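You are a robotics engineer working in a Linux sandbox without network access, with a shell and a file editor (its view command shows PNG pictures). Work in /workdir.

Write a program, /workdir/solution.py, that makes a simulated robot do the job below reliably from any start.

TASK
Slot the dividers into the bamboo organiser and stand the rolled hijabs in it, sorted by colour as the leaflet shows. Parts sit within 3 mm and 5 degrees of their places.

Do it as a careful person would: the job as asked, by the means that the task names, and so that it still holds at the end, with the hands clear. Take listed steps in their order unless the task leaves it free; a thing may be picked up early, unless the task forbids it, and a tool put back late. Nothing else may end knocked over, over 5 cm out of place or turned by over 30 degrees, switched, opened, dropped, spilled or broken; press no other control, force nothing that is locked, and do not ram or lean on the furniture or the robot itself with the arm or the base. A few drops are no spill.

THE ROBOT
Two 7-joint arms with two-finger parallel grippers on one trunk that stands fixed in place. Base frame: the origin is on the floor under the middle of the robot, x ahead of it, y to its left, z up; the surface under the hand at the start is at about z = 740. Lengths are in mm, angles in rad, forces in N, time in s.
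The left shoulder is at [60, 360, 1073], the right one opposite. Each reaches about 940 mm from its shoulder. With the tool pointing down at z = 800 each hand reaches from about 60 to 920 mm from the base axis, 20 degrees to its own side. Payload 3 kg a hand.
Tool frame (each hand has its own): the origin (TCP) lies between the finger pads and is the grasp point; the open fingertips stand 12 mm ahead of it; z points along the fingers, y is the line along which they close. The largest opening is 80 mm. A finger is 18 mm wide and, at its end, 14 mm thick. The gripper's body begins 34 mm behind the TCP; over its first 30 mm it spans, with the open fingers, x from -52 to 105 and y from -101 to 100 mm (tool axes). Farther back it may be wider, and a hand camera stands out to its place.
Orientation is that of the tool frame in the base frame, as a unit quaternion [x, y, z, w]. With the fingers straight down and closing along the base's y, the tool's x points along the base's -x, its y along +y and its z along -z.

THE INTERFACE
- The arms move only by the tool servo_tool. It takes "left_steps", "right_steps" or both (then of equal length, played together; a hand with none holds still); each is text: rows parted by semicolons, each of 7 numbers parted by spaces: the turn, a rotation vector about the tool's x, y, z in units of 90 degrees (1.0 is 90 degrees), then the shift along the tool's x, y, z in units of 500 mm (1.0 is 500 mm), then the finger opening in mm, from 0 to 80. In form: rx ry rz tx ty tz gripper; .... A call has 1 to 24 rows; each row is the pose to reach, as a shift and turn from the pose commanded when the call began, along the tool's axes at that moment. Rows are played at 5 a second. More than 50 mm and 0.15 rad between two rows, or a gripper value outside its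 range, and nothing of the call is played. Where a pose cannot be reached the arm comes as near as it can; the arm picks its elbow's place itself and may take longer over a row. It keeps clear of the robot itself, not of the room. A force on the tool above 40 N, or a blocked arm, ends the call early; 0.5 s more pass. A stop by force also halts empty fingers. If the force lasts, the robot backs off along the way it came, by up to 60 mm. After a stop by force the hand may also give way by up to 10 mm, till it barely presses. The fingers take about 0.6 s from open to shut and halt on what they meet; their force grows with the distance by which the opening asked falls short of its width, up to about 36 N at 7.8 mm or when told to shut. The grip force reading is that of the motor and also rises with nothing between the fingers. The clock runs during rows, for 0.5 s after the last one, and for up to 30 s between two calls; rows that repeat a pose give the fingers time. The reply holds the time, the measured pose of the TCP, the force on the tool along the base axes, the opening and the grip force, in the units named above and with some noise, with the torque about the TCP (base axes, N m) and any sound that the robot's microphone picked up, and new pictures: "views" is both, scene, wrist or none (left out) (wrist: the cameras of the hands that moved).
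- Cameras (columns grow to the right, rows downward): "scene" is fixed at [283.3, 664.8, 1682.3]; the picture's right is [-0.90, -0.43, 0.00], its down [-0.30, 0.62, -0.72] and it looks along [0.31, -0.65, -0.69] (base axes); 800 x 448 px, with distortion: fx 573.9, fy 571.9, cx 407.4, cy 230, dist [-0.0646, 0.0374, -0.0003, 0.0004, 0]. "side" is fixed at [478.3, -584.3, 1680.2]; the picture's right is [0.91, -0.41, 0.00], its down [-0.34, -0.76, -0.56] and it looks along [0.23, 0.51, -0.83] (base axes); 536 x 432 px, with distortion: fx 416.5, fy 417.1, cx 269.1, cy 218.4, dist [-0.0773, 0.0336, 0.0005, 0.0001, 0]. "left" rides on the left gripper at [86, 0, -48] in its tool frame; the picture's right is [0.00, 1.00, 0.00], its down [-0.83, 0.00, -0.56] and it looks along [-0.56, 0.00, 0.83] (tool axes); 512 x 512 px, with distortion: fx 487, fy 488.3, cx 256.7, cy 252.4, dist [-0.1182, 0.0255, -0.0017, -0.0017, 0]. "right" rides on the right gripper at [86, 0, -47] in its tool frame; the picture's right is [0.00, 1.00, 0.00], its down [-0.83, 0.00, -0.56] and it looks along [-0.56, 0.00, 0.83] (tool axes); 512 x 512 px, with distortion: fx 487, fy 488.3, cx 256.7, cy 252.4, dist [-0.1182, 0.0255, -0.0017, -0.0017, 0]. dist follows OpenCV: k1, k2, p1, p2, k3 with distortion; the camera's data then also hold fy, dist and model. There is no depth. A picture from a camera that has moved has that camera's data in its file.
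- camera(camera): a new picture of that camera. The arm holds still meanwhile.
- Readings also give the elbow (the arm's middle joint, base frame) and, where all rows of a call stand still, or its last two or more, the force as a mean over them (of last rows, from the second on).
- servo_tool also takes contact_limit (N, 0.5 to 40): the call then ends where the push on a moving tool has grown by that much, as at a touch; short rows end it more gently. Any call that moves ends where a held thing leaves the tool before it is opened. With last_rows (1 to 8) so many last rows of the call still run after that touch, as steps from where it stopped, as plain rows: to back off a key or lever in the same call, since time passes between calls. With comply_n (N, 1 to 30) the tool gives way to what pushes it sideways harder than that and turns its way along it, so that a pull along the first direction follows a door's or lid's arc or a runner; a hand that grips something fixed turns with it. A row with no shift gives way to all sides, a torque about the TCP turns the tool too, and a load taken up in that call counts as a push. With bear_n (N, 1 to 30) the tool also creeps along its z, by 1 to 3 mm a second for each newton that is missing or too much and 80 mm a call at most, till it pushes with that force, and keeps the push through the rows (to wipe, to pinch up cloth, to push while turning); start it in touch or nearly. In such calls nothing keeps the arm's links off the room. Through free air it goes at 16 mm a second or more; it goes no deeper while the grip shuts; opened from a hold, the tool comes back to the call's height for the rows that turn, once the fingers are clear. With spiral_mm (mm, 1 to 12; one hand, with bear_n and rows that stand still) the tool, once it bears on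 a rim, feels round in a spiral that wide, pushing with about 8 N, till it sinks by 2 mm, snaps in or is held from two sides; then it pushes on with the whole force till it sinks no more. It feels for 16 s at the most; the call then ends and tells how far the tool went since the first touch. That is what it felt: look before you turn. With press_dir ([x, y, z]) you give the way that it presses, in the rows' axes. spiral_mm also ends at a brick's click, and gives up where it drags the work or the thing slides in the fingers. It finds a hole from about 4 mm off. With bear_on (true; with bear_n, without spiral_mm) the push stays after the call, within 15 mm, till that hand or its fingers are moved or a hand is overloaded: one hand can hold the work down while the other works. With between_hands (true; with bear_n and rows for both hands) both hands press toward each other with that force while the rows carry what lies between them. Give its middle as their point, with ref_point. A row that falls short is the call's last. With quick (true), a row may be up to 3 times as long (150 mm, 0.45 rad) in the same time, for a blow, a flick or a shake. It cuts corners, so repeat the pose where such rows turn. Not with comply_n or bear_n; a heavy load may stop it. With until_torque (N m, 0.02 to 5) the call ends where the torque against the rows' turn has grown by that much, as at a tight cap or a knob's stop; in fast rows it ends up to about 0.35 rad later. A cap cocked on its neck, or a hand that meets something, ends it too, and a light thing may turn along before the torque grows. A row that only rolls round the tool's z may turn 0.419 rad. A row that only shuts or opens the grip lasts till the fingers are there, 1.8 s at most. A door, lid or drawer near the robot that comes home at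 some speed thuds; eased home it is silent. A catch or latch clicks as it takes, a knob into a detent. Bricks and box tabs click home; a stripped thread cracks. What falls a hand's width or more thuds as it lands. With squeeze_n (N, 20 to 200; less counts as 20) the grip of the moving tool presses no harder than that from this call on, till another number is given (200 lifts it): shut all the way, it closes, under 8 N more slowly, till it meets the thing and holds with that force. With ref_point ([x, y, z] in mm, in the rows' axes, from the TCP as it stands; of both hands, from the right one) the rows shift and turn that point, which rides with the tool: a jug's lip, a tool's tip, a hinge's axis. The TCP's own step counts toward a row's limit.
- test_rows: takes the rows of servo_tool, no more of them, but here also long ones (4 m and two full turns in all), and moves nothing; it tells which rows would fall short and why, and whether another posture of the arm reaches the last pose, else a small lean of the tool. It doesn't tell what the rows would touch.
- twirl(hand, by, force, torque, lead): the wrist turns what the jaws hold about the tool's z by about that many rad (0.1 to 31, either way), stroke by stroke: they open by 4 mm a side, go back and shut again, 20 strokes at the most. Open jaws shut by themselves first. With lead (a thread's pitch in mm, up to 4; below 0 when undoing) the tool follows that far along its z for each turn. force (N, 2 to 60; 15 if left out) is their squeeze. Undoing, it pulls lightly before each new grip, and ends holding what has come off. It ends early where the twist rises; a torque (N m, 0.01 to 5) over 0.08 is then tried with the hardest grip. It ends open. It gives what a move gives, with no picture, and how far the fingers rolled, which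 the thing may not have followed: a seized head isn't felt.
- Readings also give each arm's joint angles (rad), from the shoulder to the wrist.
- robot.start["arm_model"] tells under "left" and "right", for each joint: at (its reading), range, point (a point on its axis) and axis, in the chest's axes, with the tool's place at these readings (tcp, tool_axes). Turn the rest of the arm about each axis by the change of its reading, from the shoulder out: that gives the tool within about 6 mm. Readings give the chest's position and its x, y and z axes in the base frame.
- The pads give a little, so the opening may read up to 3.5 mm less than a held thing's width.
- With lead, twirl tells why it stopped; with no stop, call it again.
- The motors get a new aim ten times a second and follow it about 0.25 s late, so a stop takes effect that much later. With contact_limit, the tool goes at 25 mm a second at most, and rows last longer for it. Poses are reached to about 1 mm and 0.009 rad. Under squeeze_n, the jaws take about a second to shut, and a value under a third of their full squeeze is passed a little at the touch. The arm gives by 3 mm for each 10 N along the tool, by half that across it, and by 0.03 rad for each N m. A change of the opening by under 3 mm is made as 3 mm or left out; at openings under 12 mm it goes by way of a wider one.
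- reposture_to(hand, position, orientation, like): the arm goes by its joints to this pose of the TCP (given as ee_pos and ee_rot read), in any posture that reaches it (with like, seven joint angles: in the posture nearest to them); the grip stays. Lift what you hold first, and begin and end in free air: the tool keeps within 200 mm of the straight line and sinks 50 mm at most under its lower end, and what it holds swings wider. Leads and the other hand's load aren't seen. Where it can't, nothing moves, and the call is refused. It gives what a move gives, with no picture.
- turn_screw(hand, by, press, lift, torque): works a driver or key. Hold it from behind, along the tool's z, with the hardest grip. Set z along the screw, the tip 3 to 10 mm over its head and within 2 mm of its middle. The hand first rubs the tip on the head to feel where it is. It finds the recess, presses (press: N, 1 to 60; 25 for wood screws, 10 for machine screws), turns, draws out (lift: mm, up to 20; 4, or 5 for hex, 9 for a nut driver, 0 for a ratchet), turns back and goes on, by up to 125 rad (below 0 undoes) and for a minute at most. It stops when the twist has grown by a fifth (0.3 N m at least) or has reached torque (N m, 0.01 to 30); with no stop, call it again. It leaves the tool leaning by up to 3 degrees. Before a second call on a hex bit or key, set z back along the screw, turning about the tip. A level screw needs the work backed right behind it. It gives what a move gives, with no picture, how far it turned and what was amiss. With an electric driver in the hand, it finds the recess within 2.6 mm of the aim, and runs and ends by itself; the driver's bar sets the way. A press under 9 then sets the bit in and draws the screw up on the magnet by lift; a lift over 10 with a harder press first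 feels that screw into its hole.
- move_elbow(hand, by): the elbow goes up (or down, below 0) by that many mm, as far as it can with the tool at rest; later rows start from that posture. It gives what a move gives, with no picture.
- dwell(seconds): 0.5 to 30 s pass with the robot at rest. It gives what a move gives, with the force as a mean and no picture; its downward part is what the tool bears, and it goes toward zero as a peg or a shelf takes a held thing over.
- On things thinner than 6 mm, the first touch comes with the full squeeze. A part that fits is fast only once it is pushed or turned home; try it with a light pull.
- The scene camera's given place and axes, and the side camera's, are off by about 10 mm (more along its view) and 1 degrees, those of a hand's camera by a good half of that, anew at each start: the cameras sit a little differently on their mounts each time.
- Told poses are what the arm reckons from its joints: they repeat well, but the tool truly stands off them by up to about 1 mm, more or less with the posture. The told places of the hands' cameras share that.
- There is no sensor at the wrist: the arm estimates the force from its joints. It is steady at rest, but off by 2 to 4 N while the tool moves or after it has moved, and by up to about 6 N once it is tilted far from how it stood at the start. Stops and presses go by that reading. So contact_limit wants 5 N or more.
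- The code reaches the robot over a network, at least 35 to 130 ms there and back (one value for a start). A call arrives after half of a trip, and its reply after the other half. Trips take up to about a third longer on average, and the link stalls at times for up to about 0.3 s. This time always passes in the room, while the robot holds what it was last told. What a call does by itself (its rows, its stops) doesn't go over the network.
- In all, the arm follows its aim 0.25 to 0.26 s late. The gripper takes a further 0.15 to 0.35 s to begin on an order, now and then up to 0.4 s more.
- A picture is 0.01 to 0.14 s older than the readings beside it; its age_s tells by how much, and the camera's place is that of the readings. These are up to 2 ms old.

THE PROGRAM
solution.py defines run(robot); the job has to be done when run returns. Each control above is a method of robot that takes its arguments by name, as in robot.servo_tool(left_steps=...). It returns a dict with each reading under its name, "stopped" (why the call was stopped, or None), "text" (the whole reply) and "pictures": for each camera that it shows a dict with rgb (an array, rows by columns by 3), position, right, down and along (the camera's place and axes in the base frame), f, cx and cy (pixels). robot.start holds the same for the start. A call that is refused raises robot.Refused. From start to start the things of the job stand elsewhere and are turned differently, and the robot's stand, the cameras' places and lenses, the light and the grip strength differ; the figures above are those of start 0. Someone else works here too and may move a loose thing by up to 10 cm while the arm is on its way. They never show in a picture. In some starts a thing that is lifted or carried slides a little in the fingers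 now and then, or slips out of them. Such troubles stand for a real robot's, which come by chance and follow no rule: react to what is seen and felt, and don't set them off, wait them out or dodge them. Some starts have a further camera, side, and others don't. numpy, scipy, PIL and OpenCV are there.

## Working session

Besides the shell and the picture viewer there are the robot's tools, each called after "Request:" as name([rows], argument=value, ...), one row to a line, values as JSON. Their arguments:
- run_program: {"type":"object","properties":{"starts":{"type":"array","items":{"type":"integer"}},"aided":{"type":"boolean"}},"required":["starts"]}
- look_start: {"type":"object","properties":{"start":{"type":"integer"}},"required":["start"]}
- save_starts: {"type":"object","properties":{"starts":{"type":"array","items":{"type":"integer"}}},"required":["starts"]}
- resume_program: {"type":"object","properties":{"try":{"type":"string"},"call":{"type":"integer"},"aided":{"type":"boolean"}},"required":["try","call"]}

Start 0 reads:
time: 0.0
left_ee_pos: [412.0, 589.2, 1080.1]
left_ee_rot: [0.0, 1.0, 0.0, 0.001]
left_ft_force: [0.0, 0.0, 0.0]
left_moment: [0.0, 0.0, 0.0]
left_gripper_width: 80.1
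left_grip_force: 0.1
left_joint angles: [-0.576, -0.394, -0.002, 2.459, 0.0, 1.077, -0.578]
left_elbow: [21.9, 335.1, 1396.1]
right_ee_pos: [500.3, -282.8, 1074.9]
right_ee_rot: [0.0, 1.0, 0.0, 0.0]
right_ft_force: [0.0, 0.0, 0.0]
right_moment: [0.0, 0.0, 0.0]
right_gripper_width: 80.1
right_grip_force: 0.1
right_joint angles: [0.087, -0.305, 0.082, 2.389, 0.028, 1.056, 0.15]
right_elbow: [43.2, -354.9, 1398.9]
chest position: [-0.1, -0.1, 1073.0]
chest axes: [[1.0, -0.0002, 0.0], [0.0002, 1.0, 0.0], [0.0, 0.0, 1.0]]
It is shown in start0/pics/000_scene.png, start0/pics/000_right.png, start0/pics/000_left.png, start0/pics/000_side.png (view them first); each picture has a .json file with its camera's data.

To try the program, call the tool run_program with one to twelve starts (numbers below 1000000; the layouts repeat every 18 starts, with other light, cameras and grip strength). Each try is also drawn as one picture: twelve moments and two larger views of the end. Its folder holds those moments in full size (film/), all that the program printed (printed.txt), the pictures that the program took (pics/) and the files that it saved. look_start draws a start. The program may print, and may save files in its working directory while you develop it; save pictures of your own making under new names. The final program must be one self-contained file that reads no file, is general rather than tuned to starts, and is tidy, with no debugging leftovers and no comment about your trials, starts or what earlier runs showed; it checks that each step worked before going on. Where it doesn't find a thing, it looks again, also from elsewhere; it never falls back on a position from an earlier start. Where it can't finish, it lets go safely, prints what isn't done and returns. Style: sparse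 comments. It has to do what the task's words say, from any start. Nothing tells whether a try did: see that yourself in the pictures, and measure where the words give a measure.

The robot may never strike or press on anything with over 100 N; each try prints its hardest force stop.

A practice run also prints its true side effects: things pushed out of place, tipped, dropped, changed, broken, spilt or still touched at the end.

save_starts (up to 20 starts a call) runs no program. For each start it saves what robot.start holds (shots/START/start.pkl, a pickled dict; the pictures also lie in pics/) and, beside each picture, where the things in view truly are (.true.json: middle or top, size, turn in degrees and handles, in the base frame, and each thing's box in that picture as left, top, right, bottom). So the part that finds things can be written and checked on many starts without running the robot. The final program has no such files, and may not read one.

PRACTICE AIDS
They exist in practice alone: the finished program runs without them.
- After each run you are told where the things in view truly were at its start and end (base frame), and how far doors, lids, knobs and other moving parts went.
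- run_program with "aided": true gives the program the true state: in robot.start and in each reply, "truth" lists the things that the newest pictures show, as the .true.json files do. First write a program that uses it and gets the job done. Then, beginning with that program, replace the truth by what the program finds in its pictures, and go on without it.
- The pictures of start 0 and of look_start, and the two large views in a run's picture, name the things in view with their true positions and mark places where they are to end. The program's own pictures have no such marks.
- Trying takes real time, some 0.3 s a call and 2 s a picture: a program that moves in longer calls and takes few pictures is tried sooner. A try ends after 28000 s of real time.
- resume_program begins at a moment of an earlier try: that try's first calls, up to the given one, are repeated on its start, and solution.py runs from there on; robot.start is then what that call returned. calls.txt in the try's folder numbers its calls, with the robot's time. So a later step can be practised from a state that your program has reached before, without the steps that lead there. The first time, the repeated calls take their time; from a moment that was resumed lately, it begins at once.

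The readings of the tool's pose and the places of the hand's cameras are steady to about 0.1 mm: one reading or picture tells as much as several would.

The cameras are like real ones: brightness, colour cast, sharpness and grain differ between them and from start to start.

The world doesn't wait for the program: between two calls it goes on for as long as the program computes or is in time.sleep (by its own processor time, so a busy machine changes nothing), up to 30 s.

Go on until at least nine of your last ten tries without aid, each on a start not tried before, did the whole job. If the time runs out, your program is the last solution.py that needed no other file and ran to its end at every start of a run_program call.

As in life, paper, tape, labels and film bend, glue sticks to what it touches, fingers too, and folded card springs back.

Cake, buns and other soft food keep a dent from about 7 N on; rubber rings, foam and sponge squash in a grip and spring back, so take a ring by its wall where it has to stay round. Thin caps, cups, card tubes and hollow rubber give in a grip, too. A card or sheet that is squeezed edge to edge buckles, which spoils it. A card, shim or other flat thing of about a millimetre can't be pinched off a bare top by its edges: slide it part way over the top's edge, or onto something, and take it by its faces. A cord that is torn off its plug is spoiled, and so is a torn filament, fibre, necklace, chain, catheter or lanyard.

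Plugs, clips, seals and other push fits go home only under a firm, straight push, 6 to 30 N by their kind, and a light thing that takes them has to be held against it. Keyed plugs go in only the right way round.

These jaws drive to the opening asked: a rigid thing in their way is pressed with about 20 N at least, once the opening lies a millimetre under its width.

```bash
cd /workdir; ls -laR . | head -50; nproc; python3 -c "import cv2, numpy, scipy; print(cv2.__version__, numpy.__version__, scipy.__version__)"; for f in start0/pics/*.json; do echo $f; cat $f; echo; done
```

```text
.:
total 16
drwxr-xr-x  4 agent agent 4096 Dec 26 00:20 .
drwxr-xr-x 22 root  root  4096 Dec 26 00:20 ..
drwxr-xr-x  2 agent agent 4096 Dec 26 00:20 pics
drwxr-xr-x  3 agent agent 4096 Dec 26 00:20 start0

./pics:
total 8
drwxr-xr-x 2 agent agent 4096 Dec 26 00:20 .
drwxr-xr-x 4 agent agent 4096 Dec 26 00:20 ..

./start0:
total 12
drwxr-xr-x 3 agent agent 4096 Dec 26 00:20 .
drwxr-xr-x 4 agent agent 4096 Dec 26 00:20 ..
drwxr-xr-x 2 agent agent 4096 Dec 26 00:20 pics

./start0/pics:
total 1548
drwxr-xr-x 2 agent agent   4096 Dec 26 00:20 .
drwxr-xr-x 3 agent agent   4096 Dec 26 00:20 ..
-rw-r--r-- 1 agent agent    271 Jan  1  1970 000_left.json
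-rw-r--r-- 1 agent agent 318012 Jan  1  1970 000_left.png
-rw-r--r-- 1 agent agent    274 Jan  1  1970 000_right.json
-rw-r--r-- 1 agent agent 309683 Jan  1  1970 000_right.png
-rw-r--r-- 1 agent agent    271 Jan  1  1970 000_scene.json
-rw-r--r-- 1 agent agent 557238 Jan  1  1970 000_scene.png
-rw-r--r-- 1 agent agent    275 Jan  1  1970 000_side.json
-rw-r--r-- 1 agent agent 367120 Jan  1  1970 000_side.png
2
4.12.0 2.3.5 1.16.1
start0/pics/000_left.json
{"position": [326.7, 588.3, 1127.1], "right": [0.0002, 1.0, 0.0003], "down": [0.827, -0.0003, 0.5622], "along": [0.5622, 0.0003, -0.827], "f": 487.0, "cx": 256.7, "cy": 252.4, "fy": 488.3, "dist": [-0.1182, 0.0255, -0.0017, -0.0017, 0], "model": "radial", "age_s": 0.047}
start0/pics/000_right.json
{"position": [413.4, -282.9, 1122.5], "right": [0.0004, 1.0, 0.0007], "down": [0.8276, -0.0008, 0.5613], "along": [0.5613, 0.0004, -0.8277], "f": 487.0, "cx": 256.7, "cy": 252.4, "fy": 488.3, "dist": [-0.1182, 0.0255, -0.0017, -0.0017, 0], "model": "radial", "age_s": 0.018}
start0/pics/000_scene.json
{"position": [283.3, 664.8, 1682.3], "right": [-0.9014, -0.433, 0.0], "down": [-0.3, 0.6246, -0.721], "along": [0.3122, -0.6499, -0.6929], "f": 573.9, "cx": 407.4, "cy": 230.0, "fy": 571.9, "dist": [-0.0646, 0.0374, -0.0003, 0.0004, 0], "model": "radial", "age_s": 0.042}
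start0/pics/000_side.json
{"position": [478.3, -584.3, 1680.2], "right": [0.9124, -0.4093, 0.0], "down": [-0.3403, -0.7586, -0.5555], "along": [0.2274, 0.5069, -0.8315], "f": 416.5, "cx": 269.1, "cy": 218.4, "fy": 417.1, "dist": [-0.0773, 0.0336, 0.0005, 0.0001, 0], "model": "radial", "age_s": 0.023}
```

View /workdir/start0/pics/000_scene.png

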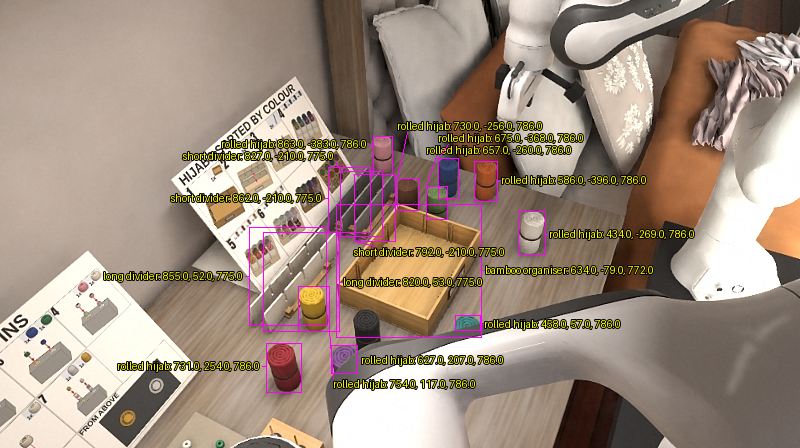

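View /workdir/start0/pics/000_side.png

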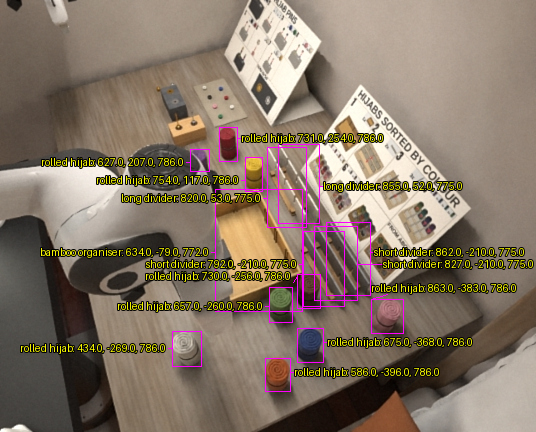

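View /workdir/start0/pics/000_left.png

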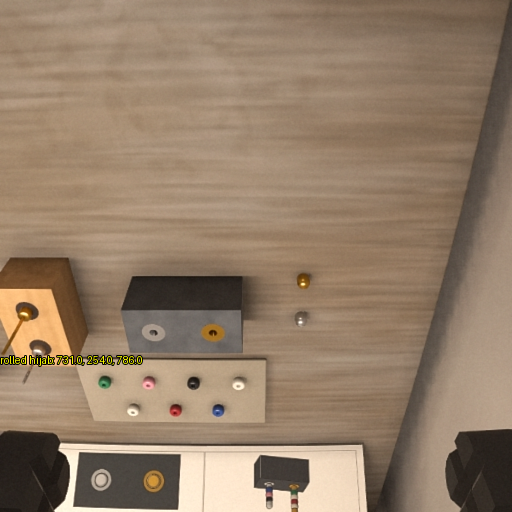

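View /workdir/start0/pics/000_right.png

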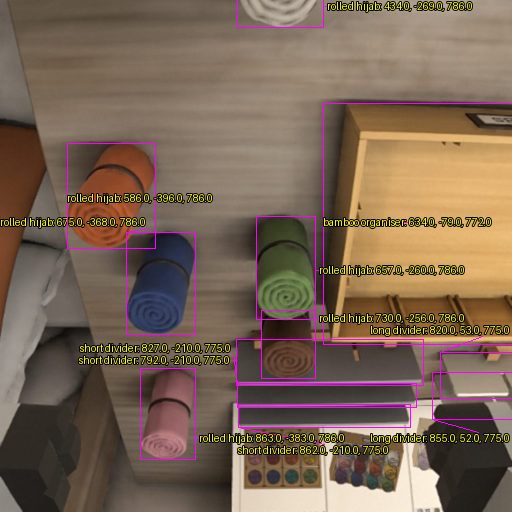

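Request:
save_starts(starts=[0,1,2,3,4,5,6,7,8,9,10,11,12,13,14,15,16,17])

```text
shots/0: start.pkl, pics/000_scene.true.json, pics/000_right.true.json, pics/000_left.true.json, pics/000_side.true.json
shots/1: start.pkl, pics/000_scene.true.json, pics/000_right.true.json, pics/000_left.true.json, pics/000_side.true.json
shots/2: start.pkl, pics/000_scene.true.json, pics/000_right.true.json, pics/000_left.true.json, pics/000_side.true.json
shots/3: start.pkl, pics/000_scene.true.json, pics/000_right.true.json, pics/000_left.true.json, pics/000_side.true.json
shots/4: start.pkl, pics/000_scene.true.json, pics/000_right.true.json, pics/000_left.true.json, pics/000_side.true.json
shots/5: start.pkl, pics/000_scene.true.json, pics/000_right.true.json, pics/000_left.true.json, pics/000_side.true.json
shots/6: start.pkl, pics/000_scene.true.json, pics/000_right.true.json, pics/000_left.true.json, pics/000_side.true.json
shots/7: start.pkl, pics/000_scene.true.json, pics/000_right.true.json, pics/000_left.true.json, pics/000_side.true.json
shots/8: start.pkl, pics/000_scene.true.json, pics/000_right.true.json, pics/000_left.true.json, pics/000_side.true.json
shots/9: start.pkl, pics/000_scene.true.json, pics/000_right.true.json, pics/000_left.true.json, pics/000_side.true.json
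shots/10: start.pkl, pics/000_scene.true.json, pics/000_right.true.json, pics/000_left.true.json, pics/000_side.true.json
shots/11: start.pkl, pics/000_scene.true.json, pics/000_right.true.json, pics/000_left.true.json, pics/000_side.true.json
shots/12: start.pkl, pics/000_scene.true.json, pics/000_right.true.json, pics/000_left.true.json, pics/000_side.true.json
shots/13: start.pkl, pics/000_scene.true.json, pics/000_right.true.json, pics/000_left.true.json, pics/000_side.true.json
shots/14: start.pkl, pics/000_scene.true.json, pics/000_right.true.json, pics/000_left.true.json, pics/000_side.true.json
shots/15: start.pkl, pics/000_scene.true.json, pics/000_right.true.json, pics/000_left.true.json, pics/000_side.true.json
shots/16: start.pkl, pics/000_scene.true.json, pics/000_right.true.json, pics/000_left.true.json, pics/000_side.true.json
shots/17: start.pkl, pics/000_scene.true.json, pics/000_right.true.json, pics/000_left.true.json, pics/000_side.true.json
```

```bash
cd /workdir; ls shots/0 shots/0/pics; cat shots/0/pics/000_scene.true.json; echo; python3 -c "
import pickle
d=pickle.load(open('shots/0/start.pkl','rb'))
for k,v in d.items():
    if k=='pictures':
        for c,p in v.items(): print(c,{a:(b.shape if a=='rgb' else b) for a,b in p.items()})
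    else: print(k,v)
"
```

```text
shots/0:
pics
start.pkl

shots/0/pics:
000_left.json
000_left.png
000_left.true.json
000_right.json
000_right.png
000_right.true.json
000_scene.json
000_scene.png
000_scene.true.json
000_side.json
000_side.png
000_side.true.json
{"time_s": 0.0, "things": [{"name": "bamboo organiser", "centre": [634.0, -79.0, 772.0], "size": [268.0, 206.0, 64.0], "yaw": -91.0, "tilt": 0, "foot_top_z": [740.0, 804.0], "box": [336, 204, 481, 337]}, {"name": "long divider", "centre": [820.0, 53.0, 775.0], "size": [254.0, 4.0, 58.0], "yaw": -92.0, "tilt": 0, "foot_top_z": [746.0, 804.0], "box": [263, 232, 339, 331]}, {"name": "long divider", "centre": [855.0, 52.0, 775.0], "size": [254.0, 4.0, 58.0], "yaw": -92.0, "tilt": 0, "foot_top_z": [746.0, 804.0], "box": [249, 227, 326, 325]}, {"name": "short divider", "centre": [792.0, -210.0, 775.0], "size": [190.0, 4.0, 58.0], "yaw": -90.0, "tilt": 0, "foot_top_z": [746.0, 804.0], "box": [354, 174, 395, 241]}, {"name": "short divider", "centre": [827.0, -210.0, 775.0], "size": [190.0, 4.0, 58.0], "yaw": -90.0, "tilt": 0, "foot_top_z": [746.0, 804.0], "box": [340, 171, 382, 236]}, {"name": "short divider", "centre": [862.0, -210.0, 775.0], "size": [190.0, 4.0, 58.0], "yaw": -90.0, "tilt": 0, "foot_top_z": [746.0, 804.0], "box": [328, 167, 370, 232]}, {"name": "rolled hijab", "centre": [657.0, -260.0, 786.0], "size": [48.0, 48.0, 92.0], "yaw": 19.0, "tilt": 0, "foot_top_z": [740.0, 832.0], "box": [426, 186, 447, 219]}, {"name": "rolled hijab", "centre": [458.0, 57.0, 786.0], "size": [48.0, 48.0, 92.0], "yaw": 10.0, "tilt": 0, "foot_top_z": [740.0, 832.0], "box": [455, 315, 480, 330]}, {"name": "rolled hijab", "centre": [675.0, -368.0, 786.0], "size": [48.0, 48.0, 92.0], "yaw": -126.0, "tilt": 0, "foot_top_z": [740.0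, 832.0], "box": [438, 158, 458, 198]}, {"name": "rolled hijab", "centre": [627.0, 207.0, 786.0], "size": [48.0, 48.0, 92.0], "yaw": 104.0, "tilt": 0, "foot_top_z": [740.0, 832.0], "box": [331, 345, 357, 373]}, {"name": "rolled hijab", "centre": [754.0, 117.0, 786.0], "size": [48.0, 48.0, 92.0], "yaw": 41.0, "tilt": 0, "foot_top_z": [740.0, 832.0], "box": [298, 286, 329, 331]}, {"name": "rolled hijab", "centre": [586.0, -396.0, 786.0], "size": [48.0, 48.0, 92.0], "yaw": 102.0, "tilt": 0, "foot_top_z": [740.0, 832.0], "box": [474, 161, 497, 201]}, {"name": "rolled hijab", "centre": [731.0, 254.0, 786.0], "size": [48.0, 48.0, 92.0], "yaw": -111.0, "tilt": 0, "foot_top_z": [740.0, 832.0], "box": [266, 343, 301, 392]}, {"name": "rolled hijab", "centre": [863.0, -383.0, 786.0], "size": [48.0, 48.0, 92.0], "yaw": -164.0, "tilt": 0, "foot_top_z": [740.0, 832.0], "box": [373, 136, 392, 174]}, {"name": "rolled hijab", "centre": [434.0, -269.0, 786.0], "size": [48.0, 48.0, 92.0], "yaw": -30.0, "tilt": 0, "foot_top_z": [740.0, 832.0], "box": [518, 211, 545, 254]}, {"name": "rolled hijab", "centre": [730.0, -256.0, 786.0], "size": [48.0, 48.0, 92.0], "yaw": 89.0, "tilt": 0, "foot_top_z": [740.0, 832.0], "box": [397, 178, 418, 210]}]}
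stopped None
text time: 0.0
left_ee_pos: [412.0, 589.2, 1080.1]
left_ee_rot: [0.0, 1.0, 0.0, 0.001]
left_ft_force: [0.0, 0.0, 0.0]
left_moment: [0.0, 0.0, 0.0]
left_gripper_width: 80.1
left_grip_force: 0.1
left_joint angles: [-0.576, -0.394, -0.002, 2.459, 0.0, 1.077, -0.578]
left_elbow: [21.9, 335.1, 1396.1]
right_ee_pos: [500.3, -282.8, 1074.9]
right_ee_rot: [0.0, 1.0, 0.0, 0.0]
right_ft_force: [0.0, 0.0, 0.0]
right_moment: [0.0, 0.0, 0.0]
right_gripper_width: 80.1
right_grip_force: 0.1
right_joint angles: [0.087, -0.305, 0.082, 2.389, 0.028, 1.056, 0.15]
right_elbow: [43.2, -354.9, 1398.9]
chest position: [-0.1, -0.1, 1073.0]
chest axes: [[1.0, -0.0002, 0.0], [0.0002, 1.0, 0.0], [0.0, 0.0, 1.0]]
time 0.0
left_ee_pos [412.0, 589.2, 1080.1]
left_ee_rot [0.0, 1.0, 0.0, 0.001]
left_ft_force [0.0, 0.0, 0.0]
left_moment [0.0, 0.0, 0.0]
left_gripper_width 80.1
left_grip_force 0.1
left_joint angles [-0.576, -0.394, -0.002, 2.459, 0.0, 1.077, -0.578]
left_elbow [21.9, 335.1, 1396.1]
right_ee_pos [500.3, -282.8, 1074.9]
right_ee_rot [0.0, 1.0, 0.0, 0.0]
right_ft_force [0.0, 0.0, 0.0]
right_moment [0.0, 0.0, 0.0]
right_gripper_width 80.1
right_grip_force 0.1
right_joint angles [0.087, -0.305, 0.082, 2.389, 0.028, 1.056, 0.15]
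right_elbow [43.2, -354.9, 1398.9]
chest position [-0.1, -0.1, 1073.0]
chest axes [[1.0, -0.0002, 0.0], [0.0002, 1.0, 0.0], [0.0, 0.0, 1.0]]
scene {'position': array([ 283.3,  664.8, 1682.3]), 'right': array([-0.9014, -0.433 ,  0.    ]), 'down': array([-0.3   ,  0.6246, -0.721 ]), 'along': array([ 0.3122, -0.6499, -0.6929]), 'f': 573.9, 'cx': 407.4, 'cy': 230.0, 'fy': 571.9, 'dist': array([-0.0646,  0.0374, -0.0003,  0.0004,  0.    ]), 'model': 'radial', 'age_s': 0.042, 'rgb': (448, 800, 3)}
right {'position': array([ 413.4, -282.9, 1122.5]), 'right': array([4.e-04, 1.e+00, 7.e-04]), 'down': array([ 8.276e-01, -8.000e-04,  5.613e-01]), 'along': array([ 5.613e-01,  4.000e-04, -8.277e-01]), 'f': 487.0, 'cx': 256.7, 'cy': 252.4, 'fy': 488.3, 'dist': array([-0.1182,  0.0255, -0.0017, -0.0017,  0.    ]), 'model': 'radial', 'age_s': 0.018, 'rgb': (512, 512, 3)}
left {'position': array([ 326.7,  588.3, 1127.1]), 'right': array([2.e-04, 1.e+00, 3.e-04]), 'down': array([ 8.270e-01, -3.000e-04,  5.622e-01]), 'along': array([ 5.622e-01,  3.000e-04, -8.270e-01]), 'f': 487.0, 'cx': 256.7, 'cy': 252.4, 'fy': 488.3, 'dist': array([-0.1182,  0.0255, -0.0017, -0.0017,  0.    ]), 'model': 'radial', 'age_s': 0.047, 'rgb': (512, 512, 3)}
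side {'position': array([ 478.3, -584.3, 1680.2]), 'right': array([ 0.9124, -0.4093,  0.    ]), 'down': array([-0.3403, -0.7586, -0.5555]), 'along': array([ 0.2274,  0.5069, -0.8315]), 'f': 416.5, 'cx': 269.1, 'cy': 218.4, 'fy': 417.1, 'dist': array([-0.0773,  0.0336,  0.0005,  0.0001,  0.    ]), 'model': 'radial', 'age_s': 0.023, 'rgb': (432, 536, 3)}
arm_model {'left': {'at': [-0.57561, -0.39514, -0.00175, 2.45934, -0.00017, 1.07652, -0.57701], 'range': [[-2.86234, 2.86234], [-1.72788, 1.72788], [-2.86234, 2.86234], [0.10472, 3.03687], [-2.86234, 2.86234], [-0.57596, 3.12414], [-3.64774, 2.07694]], 'point': [[60.0, 360.0, 0.0], [60.0, 360.0, 0.0], [-42.0, 293.8, 291.7], [21.8, 335.4, 323.4], [337.9, 541.2, 214.2], [337.9, 541.2, 214.2], [411.8, 589.2, 107.2]], 'axis': [[0.0, 0.0, -1.0], [-0.5444, 0.8388, 0.0], [0.3228, 0.2095, -0.923], [-0.5458, 0.8379, -0.0007], [-0.7382, -0.4804, 0.4737], [-0.5457, 0.838, -0.0005], [-0.001, 0.0, 1.0]], 'slides': [False, False, False, False, False, False, False], 'tcp': [411.9, 589.2, 7.2], 'tool_axes': [[-1.0, -0.0002, -0.001], [-0.0002, 1.0, 0.0], [0.001, 0.0, -1.0]]}, 'right': {'at': [0.08709, -0.30491, 0.08151, 2.38936, 0.0288, 1.05662, 0.1508], 'range': [[-2.86234, 2.86234], [-1.72788, 1.72788], [-2.86234, 2.86234], [0.10472, 3.03687], [-2.86234, 2.86234], [-0.57596, 3.12414], [-3.64774, 2.07694]], 'point': [[60.0, -360.0, 0.0], [60.0, -360.0, 0.0], [-34.5, -368.3, 301.4], [43.1, -354.7, 326.1], [413.3, -296.1, 208.9], [413.3, -296.1, 208.9], [500.3, -282.8, 101.9]], 'axis': [[0.0, 0.0, 1.0], [-0.087, 0.9962, 0.0], [-0.299, -0.0261, 0.9539], [-0.1641, 0.9862, -0.0244], [0.8606, 0.131, -0.4922], [-0.1501, 0.9887, 0.0006], [-0.0004, 0.0005, -1.0]], 'slides': [False, False, False, False, False, False, False], 'tcp': [500.2, -282.7,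 1.9], 'tool_axes': [[-1.0, 0.0001, 0.0004], [0.0001, 1.0, 0.0005], [-0.0004, 0.0005, -1.0]]}}
```

```bash
cd /workdir; cat > lay.py <<'E'
import json,glob,pickle,sys
import numpy as np, cv2
def things(s):
    T={}
    for f in glob.glob(f'shots/{s}/pics/*.true.json'):
        for t in json.load(open(f))['things']:
            T[(t['name'],tuple(t['centre']))]=t
    return sorted(T.values(),key=lambda t:(t['name'],t['centre']))
if __name__=='__main__':
  for s in range(18):
    d=pickle.load(open(f'shots/{s}/start.pkl','rb'))
    print('==',s,d['left_ee_pos'],d['right_ee_pos'],d['chest position'],[k for k in d if isinstance(d[k],dict)], d['scene']['position'])
    for t in things(s):
        if t['name']!='rolled hijab': print('  ',t['name'],t['centre'],t['size'],t['yaw'],t['tilt'],t['foot_top_z'])
    print('   rolls',[(int(t['centre'][0]),int(t['centre'][1])) for t in things(s) if t['name']=='rolled hijab'], set((tuple(t['size']),t['tilt'],tuple(t['foot_top_z'])) for t in things(s) if t['name']=='rolled hijab'))
E
python3 lay.py
```

```text
Traceback (most recent call last):
  File "/workdir/lay.py", line 12, in <module>
    print('==',s,d['left_ee_pos'],d['right_ee_pos'],d['chest position'],[k for k in d if isinstance(d[k],dict)], d['scene']['position'])
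                                                                                                                 ~^^^^^^^^^
KeyError: 'scene'
```

```bash
cd /workdir; python3 -c "
import cv2,numpy as np
for j in range(3):
    ims=[cv2.imread(f'shots/{s}/pics/000_scene.png') for s in range(6*j,6*j+6)]
    ims=[cv2.resize(i,(800,448)) for i in ims]
    cv2.imwrite(f'pics/sc{j}.png',np.vstack([np.hstack(ims[2*k:2*k+2]) for k in range(3)]))
"
```

```text
(no output)
```

```bash
cd /workdir; sed -i "s/\[k for k in d if isinstance(d\[k\],dict)\], d\['scene'\]\['position'\]/list(d['pictures']), d['pictures']['scene']['position']/" lay.py; python3 lay.py
```

```text
== 0 [412.0, 589.2, 1080.1] [500.3, -282.8, 1074.9] [-0.1, -0.1, 1073.0] ['scene', 'right', 'left', 'side'] [ 283.3  664.8 1682.3]
   bamboo organiser [634.0, -79.0, 772.0] [268.0, 206.0, 64.0] -91.0 0 [740.0, 804.0]
   long divider [820.0, 53.0, 775.0] [254.0, 4.0, 58.0] -92.0 0 [746.0, 804.0]
   long divider [855.0, 52.0, 775.0] [254.0, 4.0, 58.0] -92.0 0 [746.0, 804.0]
   short divider [792.0, -210.0, 775.0] [190.0, 4.0, 58.0] -90.0 0 [746.0, 804.0]
   short divider [827.0, -210.0, 775.0] [190.0, 4.0, 58.0] -90.0 0 [746.0, 804.0]
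   short divider [862.0, -210.0, 775.0] [190.0, 4.0, 58.0] -90.0 0 [746.0, 804.0]
   rolls [(434, -269), (458, 57), (586, -396), (627, 207), (657, -260), (675, -368), (730, -256), (731, 254), (754, 117), (863, -383)] {((48.0, 48.0, 92.0), 0, (740.0, 832.0))}
== 1 [565.7, 148.3, 1046.6] [561.5, -309.3, 1024.0] [-0.1, -0.0, 1073.0] ['scene', 'right', 'left', 'side'] [ 387.7  639.6 1410.7]
   bamboo organiser [595.0, -25.0, 772.0] [268.0, 206.0, 64.0] -92.0 0 [740.0, 804.0]
   long divider [773.0, 88.0, 775.0] [254.0, 4.0, 58.0] -92.0 0 [746.0, 804.0]
   long divider [808.0, 87.0, 775.0] [254.0, 4.0, 58.0] -92.0 0 [746.0, 804.0]
   short divider [742.0, -160.0, 775.0] [190.0, 4.0, 58.0] -90.0 0 [746.0, 804.0]
   short divider [777.0, -160.0, 775.0] [190.0, 4.0, 58.0] -90.0 0 [746.0, 804.0]
   short divider [812.0, -160.0, 775.0] [190.0, 4.0, 58.0] -90.0 0 [746.0, 804.0]
   rolls [(416, -181), (432, 81), (432, 201), (487, -327), (571, 267), (592, -209), (604, -285), (695, -306), (699, 242), (724, 326)] {((48.0, 48.0, 92.0), 0, (740.0, 832.0))}
== 2 [480.3, 69.4, 1043.8] [527.0, -297.6, 1079.6] [-0.1, 0.1, 1072.8] ['scene', 'right', 'left', 'side'] [ 161.3 -605.9 1490.2]
   bamboo organiser [574.0, -75.0, 772.0] [268.0, 206.0, 64.0] -88.0 0 [740.0, 804.0]
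   long divider [783.0, 59.0, 775.0] [254.0, 4.0, 58.0] -89.0 0 [746.0, 804.0]
   long divider [818.0, 60.0, 775.0] [254.0, 4.0, 58.0] -89.0 0 [746.0, 804.0]
   short divider [742.0, -210.0, 775.0] [190.0, 4.0, 58.0] -90.0 0 [746.0, 804.0]
   short divider [777.0, -210.0, 775.0] [190.0, 4.0, 58.0] -90.0 0 [746.0, 804.0]
   short divider [812.0, -210.0, 775.0] [190.0, 4.0, 58.0] -90.0 0 [746.0, 804.0]
   rolls [(410, 74), (492, 157), (494, -302), (497, -395), (574, -422), (575, -278), (610, 231), (705, 163), (733, -358), (750, 249)] {((48.0, 48.0, 92.0), 0, (740.0, 832.0))}
== 3 [555.9, 197.2, 1046.6] [573.3, -288.8, 1078.9] [-0.1, 0.1, 1073.1] ['scene', 'right', 'left', 'side'] [ 962.9 -536.1 1505.3]
   bamboo organiser [632.0, 27.0, 772.0] [268.0, 206.0, 64.0] -87.0 0 [740.0, 804.0]
   long divider [822.0, 209.0, 775.0] [254.0, 4.0, 58.0] -88.0 0 [746.0, 804.0]
   long divider [857.0, 210.0, 775.0] [254.0, 4.0, 58.0] -88.0 0 [746.0, 804.0]
   short divider [792.0, -110.0, 775.0] [190.0, 4.0, 58.0] -90.0 0 [746.0, 804.0]
   short divider [827.0, -110.0, 775.0] [190.0, 4.0, 58.0] -90.0 0 [746.0, 804.0]
   short divider [862.0, -110.0, 775.0] [190.0, 4.0, 58.0] -90.0 0 [746.0, 804.0]
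   rolls [(383, -266), (431, -152), (455, 148), (522, 325), (596, -154), (602, -274), (677, 312), (743, 218), (760, 347), (815, -277)] {((48.0, 48.0, 92.0), 0, (740.0, 832.0))}
== 4 [562.7, 219.5, 1081.4] [480.5, -265.4, 1003.6] [-0.0, -0.2, 1073.0] ['scene', 'right', 'left', 'side'] [ 771.3 -676.1 1448.4]
   bamboo organiser [580.0, 33.0, 772.0] [268.0, 206.0, 64.0] -90.0 0 [740.0, 804.0]
   long divider [768.0, 140.0, 775.0] [254.0, 4.0, 58.0] -96.0 0 [746.0, 804.0]
   long divider [803.0, 136.0, 775.0] [254.0, 4.0, 58.0] -96.0 0 [746.0, 804.0]
   short divider [745.0, -128.0, 775.0] [190.0, 4.0, 58.0] -92.0 0 [746.0, 804.0]
   short divider [780.0, -130.0, 775.0] [190.0, 4.0, 58.0] -92.0 0 [746.0, 804.0]
   short divider [815.0, -131.0, 775.0] [190.0, 4.0, 58.0] -92.0 0 [746.0, 804.0]
   rolls [(392, -121), (435, 249), (510, 227), (548, -240), (588, -156), (601, 338), (627, -252), (687, 220), (690, 310), (697, -356)] {((48.0, 48.0, 92.0), 0, (740.0, 832.0))}
== 5 [639.8, 177.2, 1034.9] [538.5, -284.2, 1092.9] [-0.0, -0.1, 1072.9] ['scene', 'right', 'left', 'side'] [ 831.7 -450.3 1582.4]
   bamboo organiser [650.0, 26.0, 772.0] [268.0, 206.0, 64.0] -90.0 0 [740.0, 804.0]
   long divider [809.0, 149.0, 775.0] [254.0, 4.0, 58.0] -86.0 0 [746.0, 804.0]
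   long divider [844.0, 151.0, 775.0] [254.0, 4.0, 58.0] -86.0 0 [746.0, 804.0]
   short divider [792.0, -110.0, 775.0] [190.0, 4.0, 58.0] -90.0 0 [746.0, 804.0]
   short divider [827.0, -110.0, 775.0] [190.0, 4.0, 58.0] -90.0 0 [746.0, 804.0]
   short divider [862.0, -110.0, 775.0] [190.0, 4.0, 58.0] -90.0 0 [746.0, 804.0]
   rolls [(413, 172), (459, 93), (485, -83), (528, -299), (650, -238), (657, -160), (659, 318), (740, 218), (786, 323), (802, -260)] {((48.0, 48.0, 92.0), 0, (740.0, 832.0))}
== 6 [651.5, 153.8, 996.5] [478.7, -322.6, 1012.2] [-0.1, 0.1, 1072.9] ['scene', 'right', 'left', 'side'] [ 904.6 -582.9 1468.2]
   bamboo organiser [586.0, -20.0, 772.0] [268.0, 206.0, 64.0] -90.0 0 [740.0, 804.0]
   long divider [780.0, 81.0, 775.0] [254.0, 4.0, 58.0] -89.0 0 [746.0, 804.0]
   long divider [815.0, 82.0, 775.0] [254.0, 4.0, 58.0] -89.0 0 [746.0, 804.0]
   short divider [748.0, -163.0, 775.0] [190.0, 4.0, 58.0] -90.0 0 [746.0, 804.0]
   short divider [783.0, -163.0, 775.0] [190.0, 4.0, 58.0] -90.0 0 [746.0, 804.0]
   short divider [818.0, -163.0, 775.0] [190.0, 4.0, 58.0] -90.0 0 [746.0, 804.0]
   rolls [(387, -200), (393, 215), (405, 95), (484, -262), (503, 191), (579, -205), (612, -337), (651, 289), (701, 189), (719, -319)] {((48.0, 48.0, 92.0), 0, (740.0, 832.0))}
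== 7 [607.9, 125.3, 1098.0] [440.5, -398.3, 1058.5] [0.1, 0.0, 1073.0] ['scene', 'right', 'left', 'side'] [ 880.7 -861.3 1867.2]
   bamboo organiser [553.0, -100.0, 772.0] [268.0, 206.0, 64.0] 6.0 0 [740.0, 804.0]
   long divider [762.0, 73.0, 775.0] [254.0, 4.0, 58.0] -87.0 0 [746.0, 804.0]
   long divider [797.0, 75.0, 775.0] [254.0, 4.0, 58.0] -87.0 0 [746.0, 804.0]
   short divider [737.0, -262.0, 775.0] [190.0, 4.0, 58.0] -86.0 0 [746.0, 804.0]
   short divider [772.0, -259.0, 775.0] [190.0, 4.0, 58.0] -86.0 0 [746.0, 804.0]
   short divider [807.0, -256.0, 775.0] [190.0, 4.0, 58.0] -86.0 0 [746.0, 804.0]
   rolls [(378, -325), (395, 77), (478, -450), (522, 169), (530, -325), (579, -446), (613, 163), (687, 70), (699, 177), (740, -450)] {((48.0, 48.0, 92.0), 0, (740.0, 832.0))}
== 8 [591.7, 208.2, 1045.7] [572.5, -226.0, 992.3] [0.1, 0.3, 1073.1] ['scene', 'right', 'left', 'side'] [ 831.   515.8 1637.3]
   bamboo organiser [555.0, 27.0, 772.0] [268.0, 206.0, 64.0] 179.0 0 [740.0, 804.0]
   long divider [819.0, 157.0, 775.0] [254.0, 4.0, 58.0] -97.0 0 [746.0, 804.0]
   long divider [854.0, 153.0, 775.0] [254.0, 4.0, 58.0] -97.0 0 [746.0, 804.0]
   short divider [792.0, -110.0, 775.0] [190.0, 4.0, 58.0] -90.0 0 [746.0, 804.0]
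   short divider [827.0, -110.0, 775.0] [190.0, 4.0, 58.0] -90.0 0 [746.0, 804.0]
   short divider [862.0, -110.0, 775.0] [190.0, 4.0, 58.0] -90.0 0 [746.0, 804.0]
   rolls [(471, 215), (478, -261), (570, 329), (585, -166), (585, 203), (611, -261), (661, -161), (745, 190), (748, 355), (816, -273)] {((48.0, 48.0, 92.0), 0, (740.0, 832.0))}
== 9 [552.8, 207.6, 1039.1] [622.0, -276.1, 1084.2] [0.1, -0.0, 1072.9] ['scene', 'right', 'left', 'side'] [ 922.7  700.  1436.1]
   bamboo organiser [649.0, 34.0, 772.0] [268.0, 206.0, 64.0] -90.0 0 [740.0, 804.0]
   long divider [821.0, 136.0, 775.0] [254.0, 4.0, 58.0] -89.0 0 [746.0, 804.0]
   long divider [856.0, 136.0, 775.0] [254.0, 4.0, 58.0] -89.0 0 [746.0, 804.0]
   short divider [792.0, -110.0, 775.0] [190.0, 4.0, 58.0] -90.0 0 [746.0, 804.0]
   short divider [827.0, -110.0, 775.0] [190.0, 4.0, 58.0] -90.0 0 [746.0, 804.0]
   short divider [862.0, -110.0, 775.0] [190.0, 4.0, 58.0] -90.0 0 [746.0, 804.0]
   rolls [(425, 199), (437, -64), (524, 291), (530, -237), (618, 387), (642, -160), (647, -241), (737, 222), (796, 321), (799, -256)] {((48.0, 48.0, 92.0), 0, (740.0, 832.0))}
== 10 [575.4, 290.6, 1020.8] [519.5, -190.1, 1057.0] [0.2, 0.1, 1073.2] ['scene', 'right', 'left', 'side'] [ 949.5 -547.2 1499.9]
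   bamboo organiser [656.0, 36.0, 772.0] [268.0, 206.0, 64.0] -89.0 0 [740.0, 804.0]
   long divider [817.0, 142.0, 775.0] [254.0, 4.0, 58.0] -93.0 0 [746.0, 804.0]
   long divider [852.0, 140.0, 775.0] [254.0, 4.0, 58.0] -93.0 0 [746.0, 804.0]
   short divider [798.0, -95.0, 775.0] [190.0, 4.0, 58.0] -93.0 0 [746.0, 804.0]
   short divider [833.0, -97.0, 775.0] [190.0, 4.0, 58.0] -93.0 0 [746.0, 804.0]
   short divider [868.0, -99.0, 775.0] [190.0, 4.0, 58.0] -93.0 0 [746.0, 804.0]
   rolls [(436, -264), (518, 257), (522, 346), (566, -209), (620, 393), (621, -294), (659, -149), (708, -233), (745, 247), (784, 386)] {((48.0, 48.0, 92.0), 0, (740.0, 832.0))}
== 11 [607.9, 176.3, 1005.2] [456.0, -275.6, 1071.7] [-0.0, -0.0, 1073.0] ['scene', 'right', 'left', 'side'] [ 731.8 -704.9 1456.1]
   bamboo organiser [586.0, -70.0, 772.0] [268.0, 206.0, 64.0] -90.0 0 [740.0, 804.0]
   long divider [779.0, 47.0, 775.0] [254.0, 4.0, 58.0] -92.0 0 [746.0, 804.0]
   long divider [814.0, 46.0, 775.0] [254.0, 4.0, 58.0] -92.0 0 [746.0, 804.0]
   short divider [742.0, -210.0, 775.0] [190.0, 4.0, 58.0] -90.0 0 [746.0, 804.0]
   short divider [777.0, -210.0, 775.0] [190.0, 4.0, 58.0] -90.0 0 [746.0, 804.0]
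   short divider [812.0, -210.0, 775.0] [190.0, 4.0, 58.0] -90.0 0 [746.0, 804.0]
   rolls [(414, 113), (417, -186), (432, 3), (453, -360), (549, 237), (602, -283), (640, -402), (708, 240), (711, 132), (775, -349)] {((48.0, 48.0, 92.0), 0, (740.0, 832.0))}
== 12 [564.3, 214.2, 1000.2] [576.4, -383.2, 1080.8] [0.2, 0.1, 1073.1] ['scene', 'right', 'left', 'side'] [  60.7 -851.8 1634.5]
   bamboo organiser [581.0, -16.0, 772.0] [268.0, 206.0, 64.0] -88.0 0 [740.0, 804.0]
   long divider [746.0, 176.0, 775.0] [254.0, 4.0, 58.0] -94.0 0 [746.0, 804.0]
   long divider [781.0, 173.0, 775.0] [254.0, 4.0, 58.0] -94.0 0 [746.0, 804.0]
   short divider [742.0, -160.0, 775.0] [190.0, 4.0, 58.0] -90.0 0 [746.0, 804.0]
   short divider [777.0, -160.0, 775.0] [190.0, 4.0, 58.0] -90.0 0 [746.0, 804.0]
   short divider [812.0, -160.0, 775.0] [190.0, 4.0, 58.0] -90.0 0 [746.0, 804.0]
   rolls [(379, 210), (400, -151), (432, 297), (498, 192), (506, -212), (580, -337), (607, -210), (674, 348), (680, 246), (765, -316)] {((48.0, 48.0, 92.0), 0, (740.0, 832.0))}
== 13 [660.1, 173.6, 1018.9] [609.3, -285.4, 999.7] [0.2, 0.1, 1072.9] ['scene', 'right', 'left', 'side'] [ -24.  -819.5 1567.6]
   bamboo organiser [586.0, -20.0, 772.0] [268.0, 206.0, 64.0] -90.0 0 [740.0, 804.0]
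   long divider [767.0, 121.0, 775.0] [254.0, 4.0, 58.0] -89.0 0 [746.0, 804.0]
   long divider [802.0, 121.0, 775.0] [254.0, 4.0, 58.0] -89.0 0 [746.0, 804.0]
   short divider [742.0, -160.0, 775.0] [190.0, 4.0, 58.0] -90.0 0 [746.0, 804.0]
   short divider [777.0, -160.0, 775.0] [190.0, 4.0, 58.0] -90.0 0 [746.0, 804.0]
   short divider [812.0, -160.0, 775.0] [190.0, 4.0, 58.0] -90.0 0 [746.0, 804.0]
   rolls [(446, 200), (497, -361), (503, -256), (530, 187), (554, 324), (588, -227), (599, -334), (689, 197), (695, -331), (704, 278)] {((48.0, 48.0, 92.0), 0, (740.0, 832.0))}
== 14 [648.7, 104.6, 1092.2] [569.1, -374.2, 1027.2] [0.1, 0.0, 1073.0] ['scene', 'right', 'left', 'side'] [ 370.8  579.6 1387.4]
   bamboo organiser [566.0, -131.0, 772.0] [268.0, 206.0, 64.0] -11.0 0 [740.0, 804.0]
   long divider [817.0, 4.0, 775.0] [254.0, 4.0, 58.0] -92.0 0 [746.0, 804.0]
   long divider [852.0, 3.0, 775.0] [254.0, 4.0, 58.0] -92.0 0 [746.0, 804.0]
   short divider [792.0, -260.0, 775.0] [190.0, 4.0, 58.0] -90.0 0 [746.0, 804.0]
   short divider [827.0, -260.0, 775.0] [190.0, 4.0, 58.0] -90.0 0 [746.0, 804.0]
   short divider [862.0, -260.0, 775.0] [190.0, 4.0, 58.0] -90.0 0 [746.0, 804.0]
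   rolls [(378, -332), (453, 109), (515, -317), (570, 91), (644, 178), (645, -440), (660, -309), (743, 103), (764, 200), (832, -416)] {((48.0, 48.0, 92.0), 0, (740.0, 832.0))}
== 15 [610.4, 112.7, 1092.3] [516.6, -405.8, 1011.1] [-0.1, 0.1, 1073.2] ['scene', 'right', 'left', 'side'] [ 717.8 -952.2 1756.4]
   bamboo organiser [571.0, -74.0, 772.0] [268.0, 206.0, 64.0] -91.0 0 [740.0, 804.0]
   long divider [767.0, 78.0, 775.0] [254.0, 4.0, 58.0] -98.0 0 [746.0, 804.0]
   long divider [802.0, 74.0, 775.0] [254.0, 4.0, 58.0] -98.0 0 [746.0, 804.0]
   short divider [742.0, -210.0, 775.0] [190.0, 4.0, 58.0] -90.0 0 [746.0, 804.0]
   short divider [777.0, -210.0, 775.0] [190.0, 4.0, 58.0] -90.0 0 [746.0, 804.0]
   short divider [812.0, -210.0, 775.0] [190.0, 4.0, 58.0] -90.0 0 [746.0, 804.0]
   rolls [(337, -143), (348, -263), (390, 157), (557, -391), (569, -279), (621, 198), (627, 290), (675, 120), (708, 220), (721, -395)] {((48.0, 48.0, 92.0), 0, (740.0, 832.0))}
== 16 [658.7, 210.2, 1039.1] [536.2, -235.0, 1021.0] [-0.1, 0.1, 1073.2] ['scene', 'right', 'left', 'side'] [ 266.4  677.1 1424.4]
   bamboo organiser [596.0, 34.0, 772.0] [268.0, 206.0, 64.0] -91.0 0 [740.0, 804.0]
   long divider [765.0, 141.0, 775.0] [254.0, 4.0, 58.0] -79.0 0 [746.0, 804.0]
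   long divider [800.0, 148.0, 775.0] [254.0, 4.0, 58.0] -79.0 0 [746.0, 804.0]
   short divider [742.0, -110.0, 775.0] [190.0, 4.0, 58.0] -90.0 0 [746.0, 804.0]
   short divider [777.0, -110.0, 775.0] [190.0, 4.0, 58.0] -90.0 0 [746.0, 804.0]
   short divider [812.0, -110.0, 775.0] [190.0, 4.0, 58.0] -90.0 0 [746.0, 804.0]
   rolls [(366, 156), (416, -140), (417, -249), (459, 392), (531, 264), (607, -240), (612, -152), (687, 220), (713, -279), (725, 386)] {((48.0, 48.0, 92.0), 0, (740.0, 832.0))}
== 17 [630.1, 208.4, 1024.9] [503.9, -257.6, 992.6] [-0.0, 0.1, 1073.0] ['scene', 'right', 'left', 'side'] [ 968.1 -709.8 1400.9]
   bamboo organiser [636.0, -70.0, 772.0] [268.0, 206.0, 64.0] -90.0 0 [740.0, 804.0]
   long divider [822.0, 39.0, 775.0] [254.0, 4.0, 58.0] -84.0 0 [746.0, 804.0]
   long divider [856.0, 43.0, 775.0] [254.0, 4.0, 58.0] -84.0 0 [746.0, 804.0]
   short divider [792.0, -210.0, 775.0] [190.0, 4.0, 58.0] -90.0 0 [746.0, 804.0]
   short divider [827.0, -210.0, 775.0] [190.0, 4.0, 58.0] -90.0 0 [746.0, 804.0]
   short divider [862.0, -210.0, 775.0] [190.0, 4.0, 58.0] -90.0 0 [746.0, 804.0]
   rolls [(491, -400), (493, 305), (507, 147), (522, -303), (631, 262), (640, -259), (661, -369), (746, 259), (750, 124), (822, -365)] {((48.0, 48.0, 92.0), 0, (740.0, 832.0))}
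```

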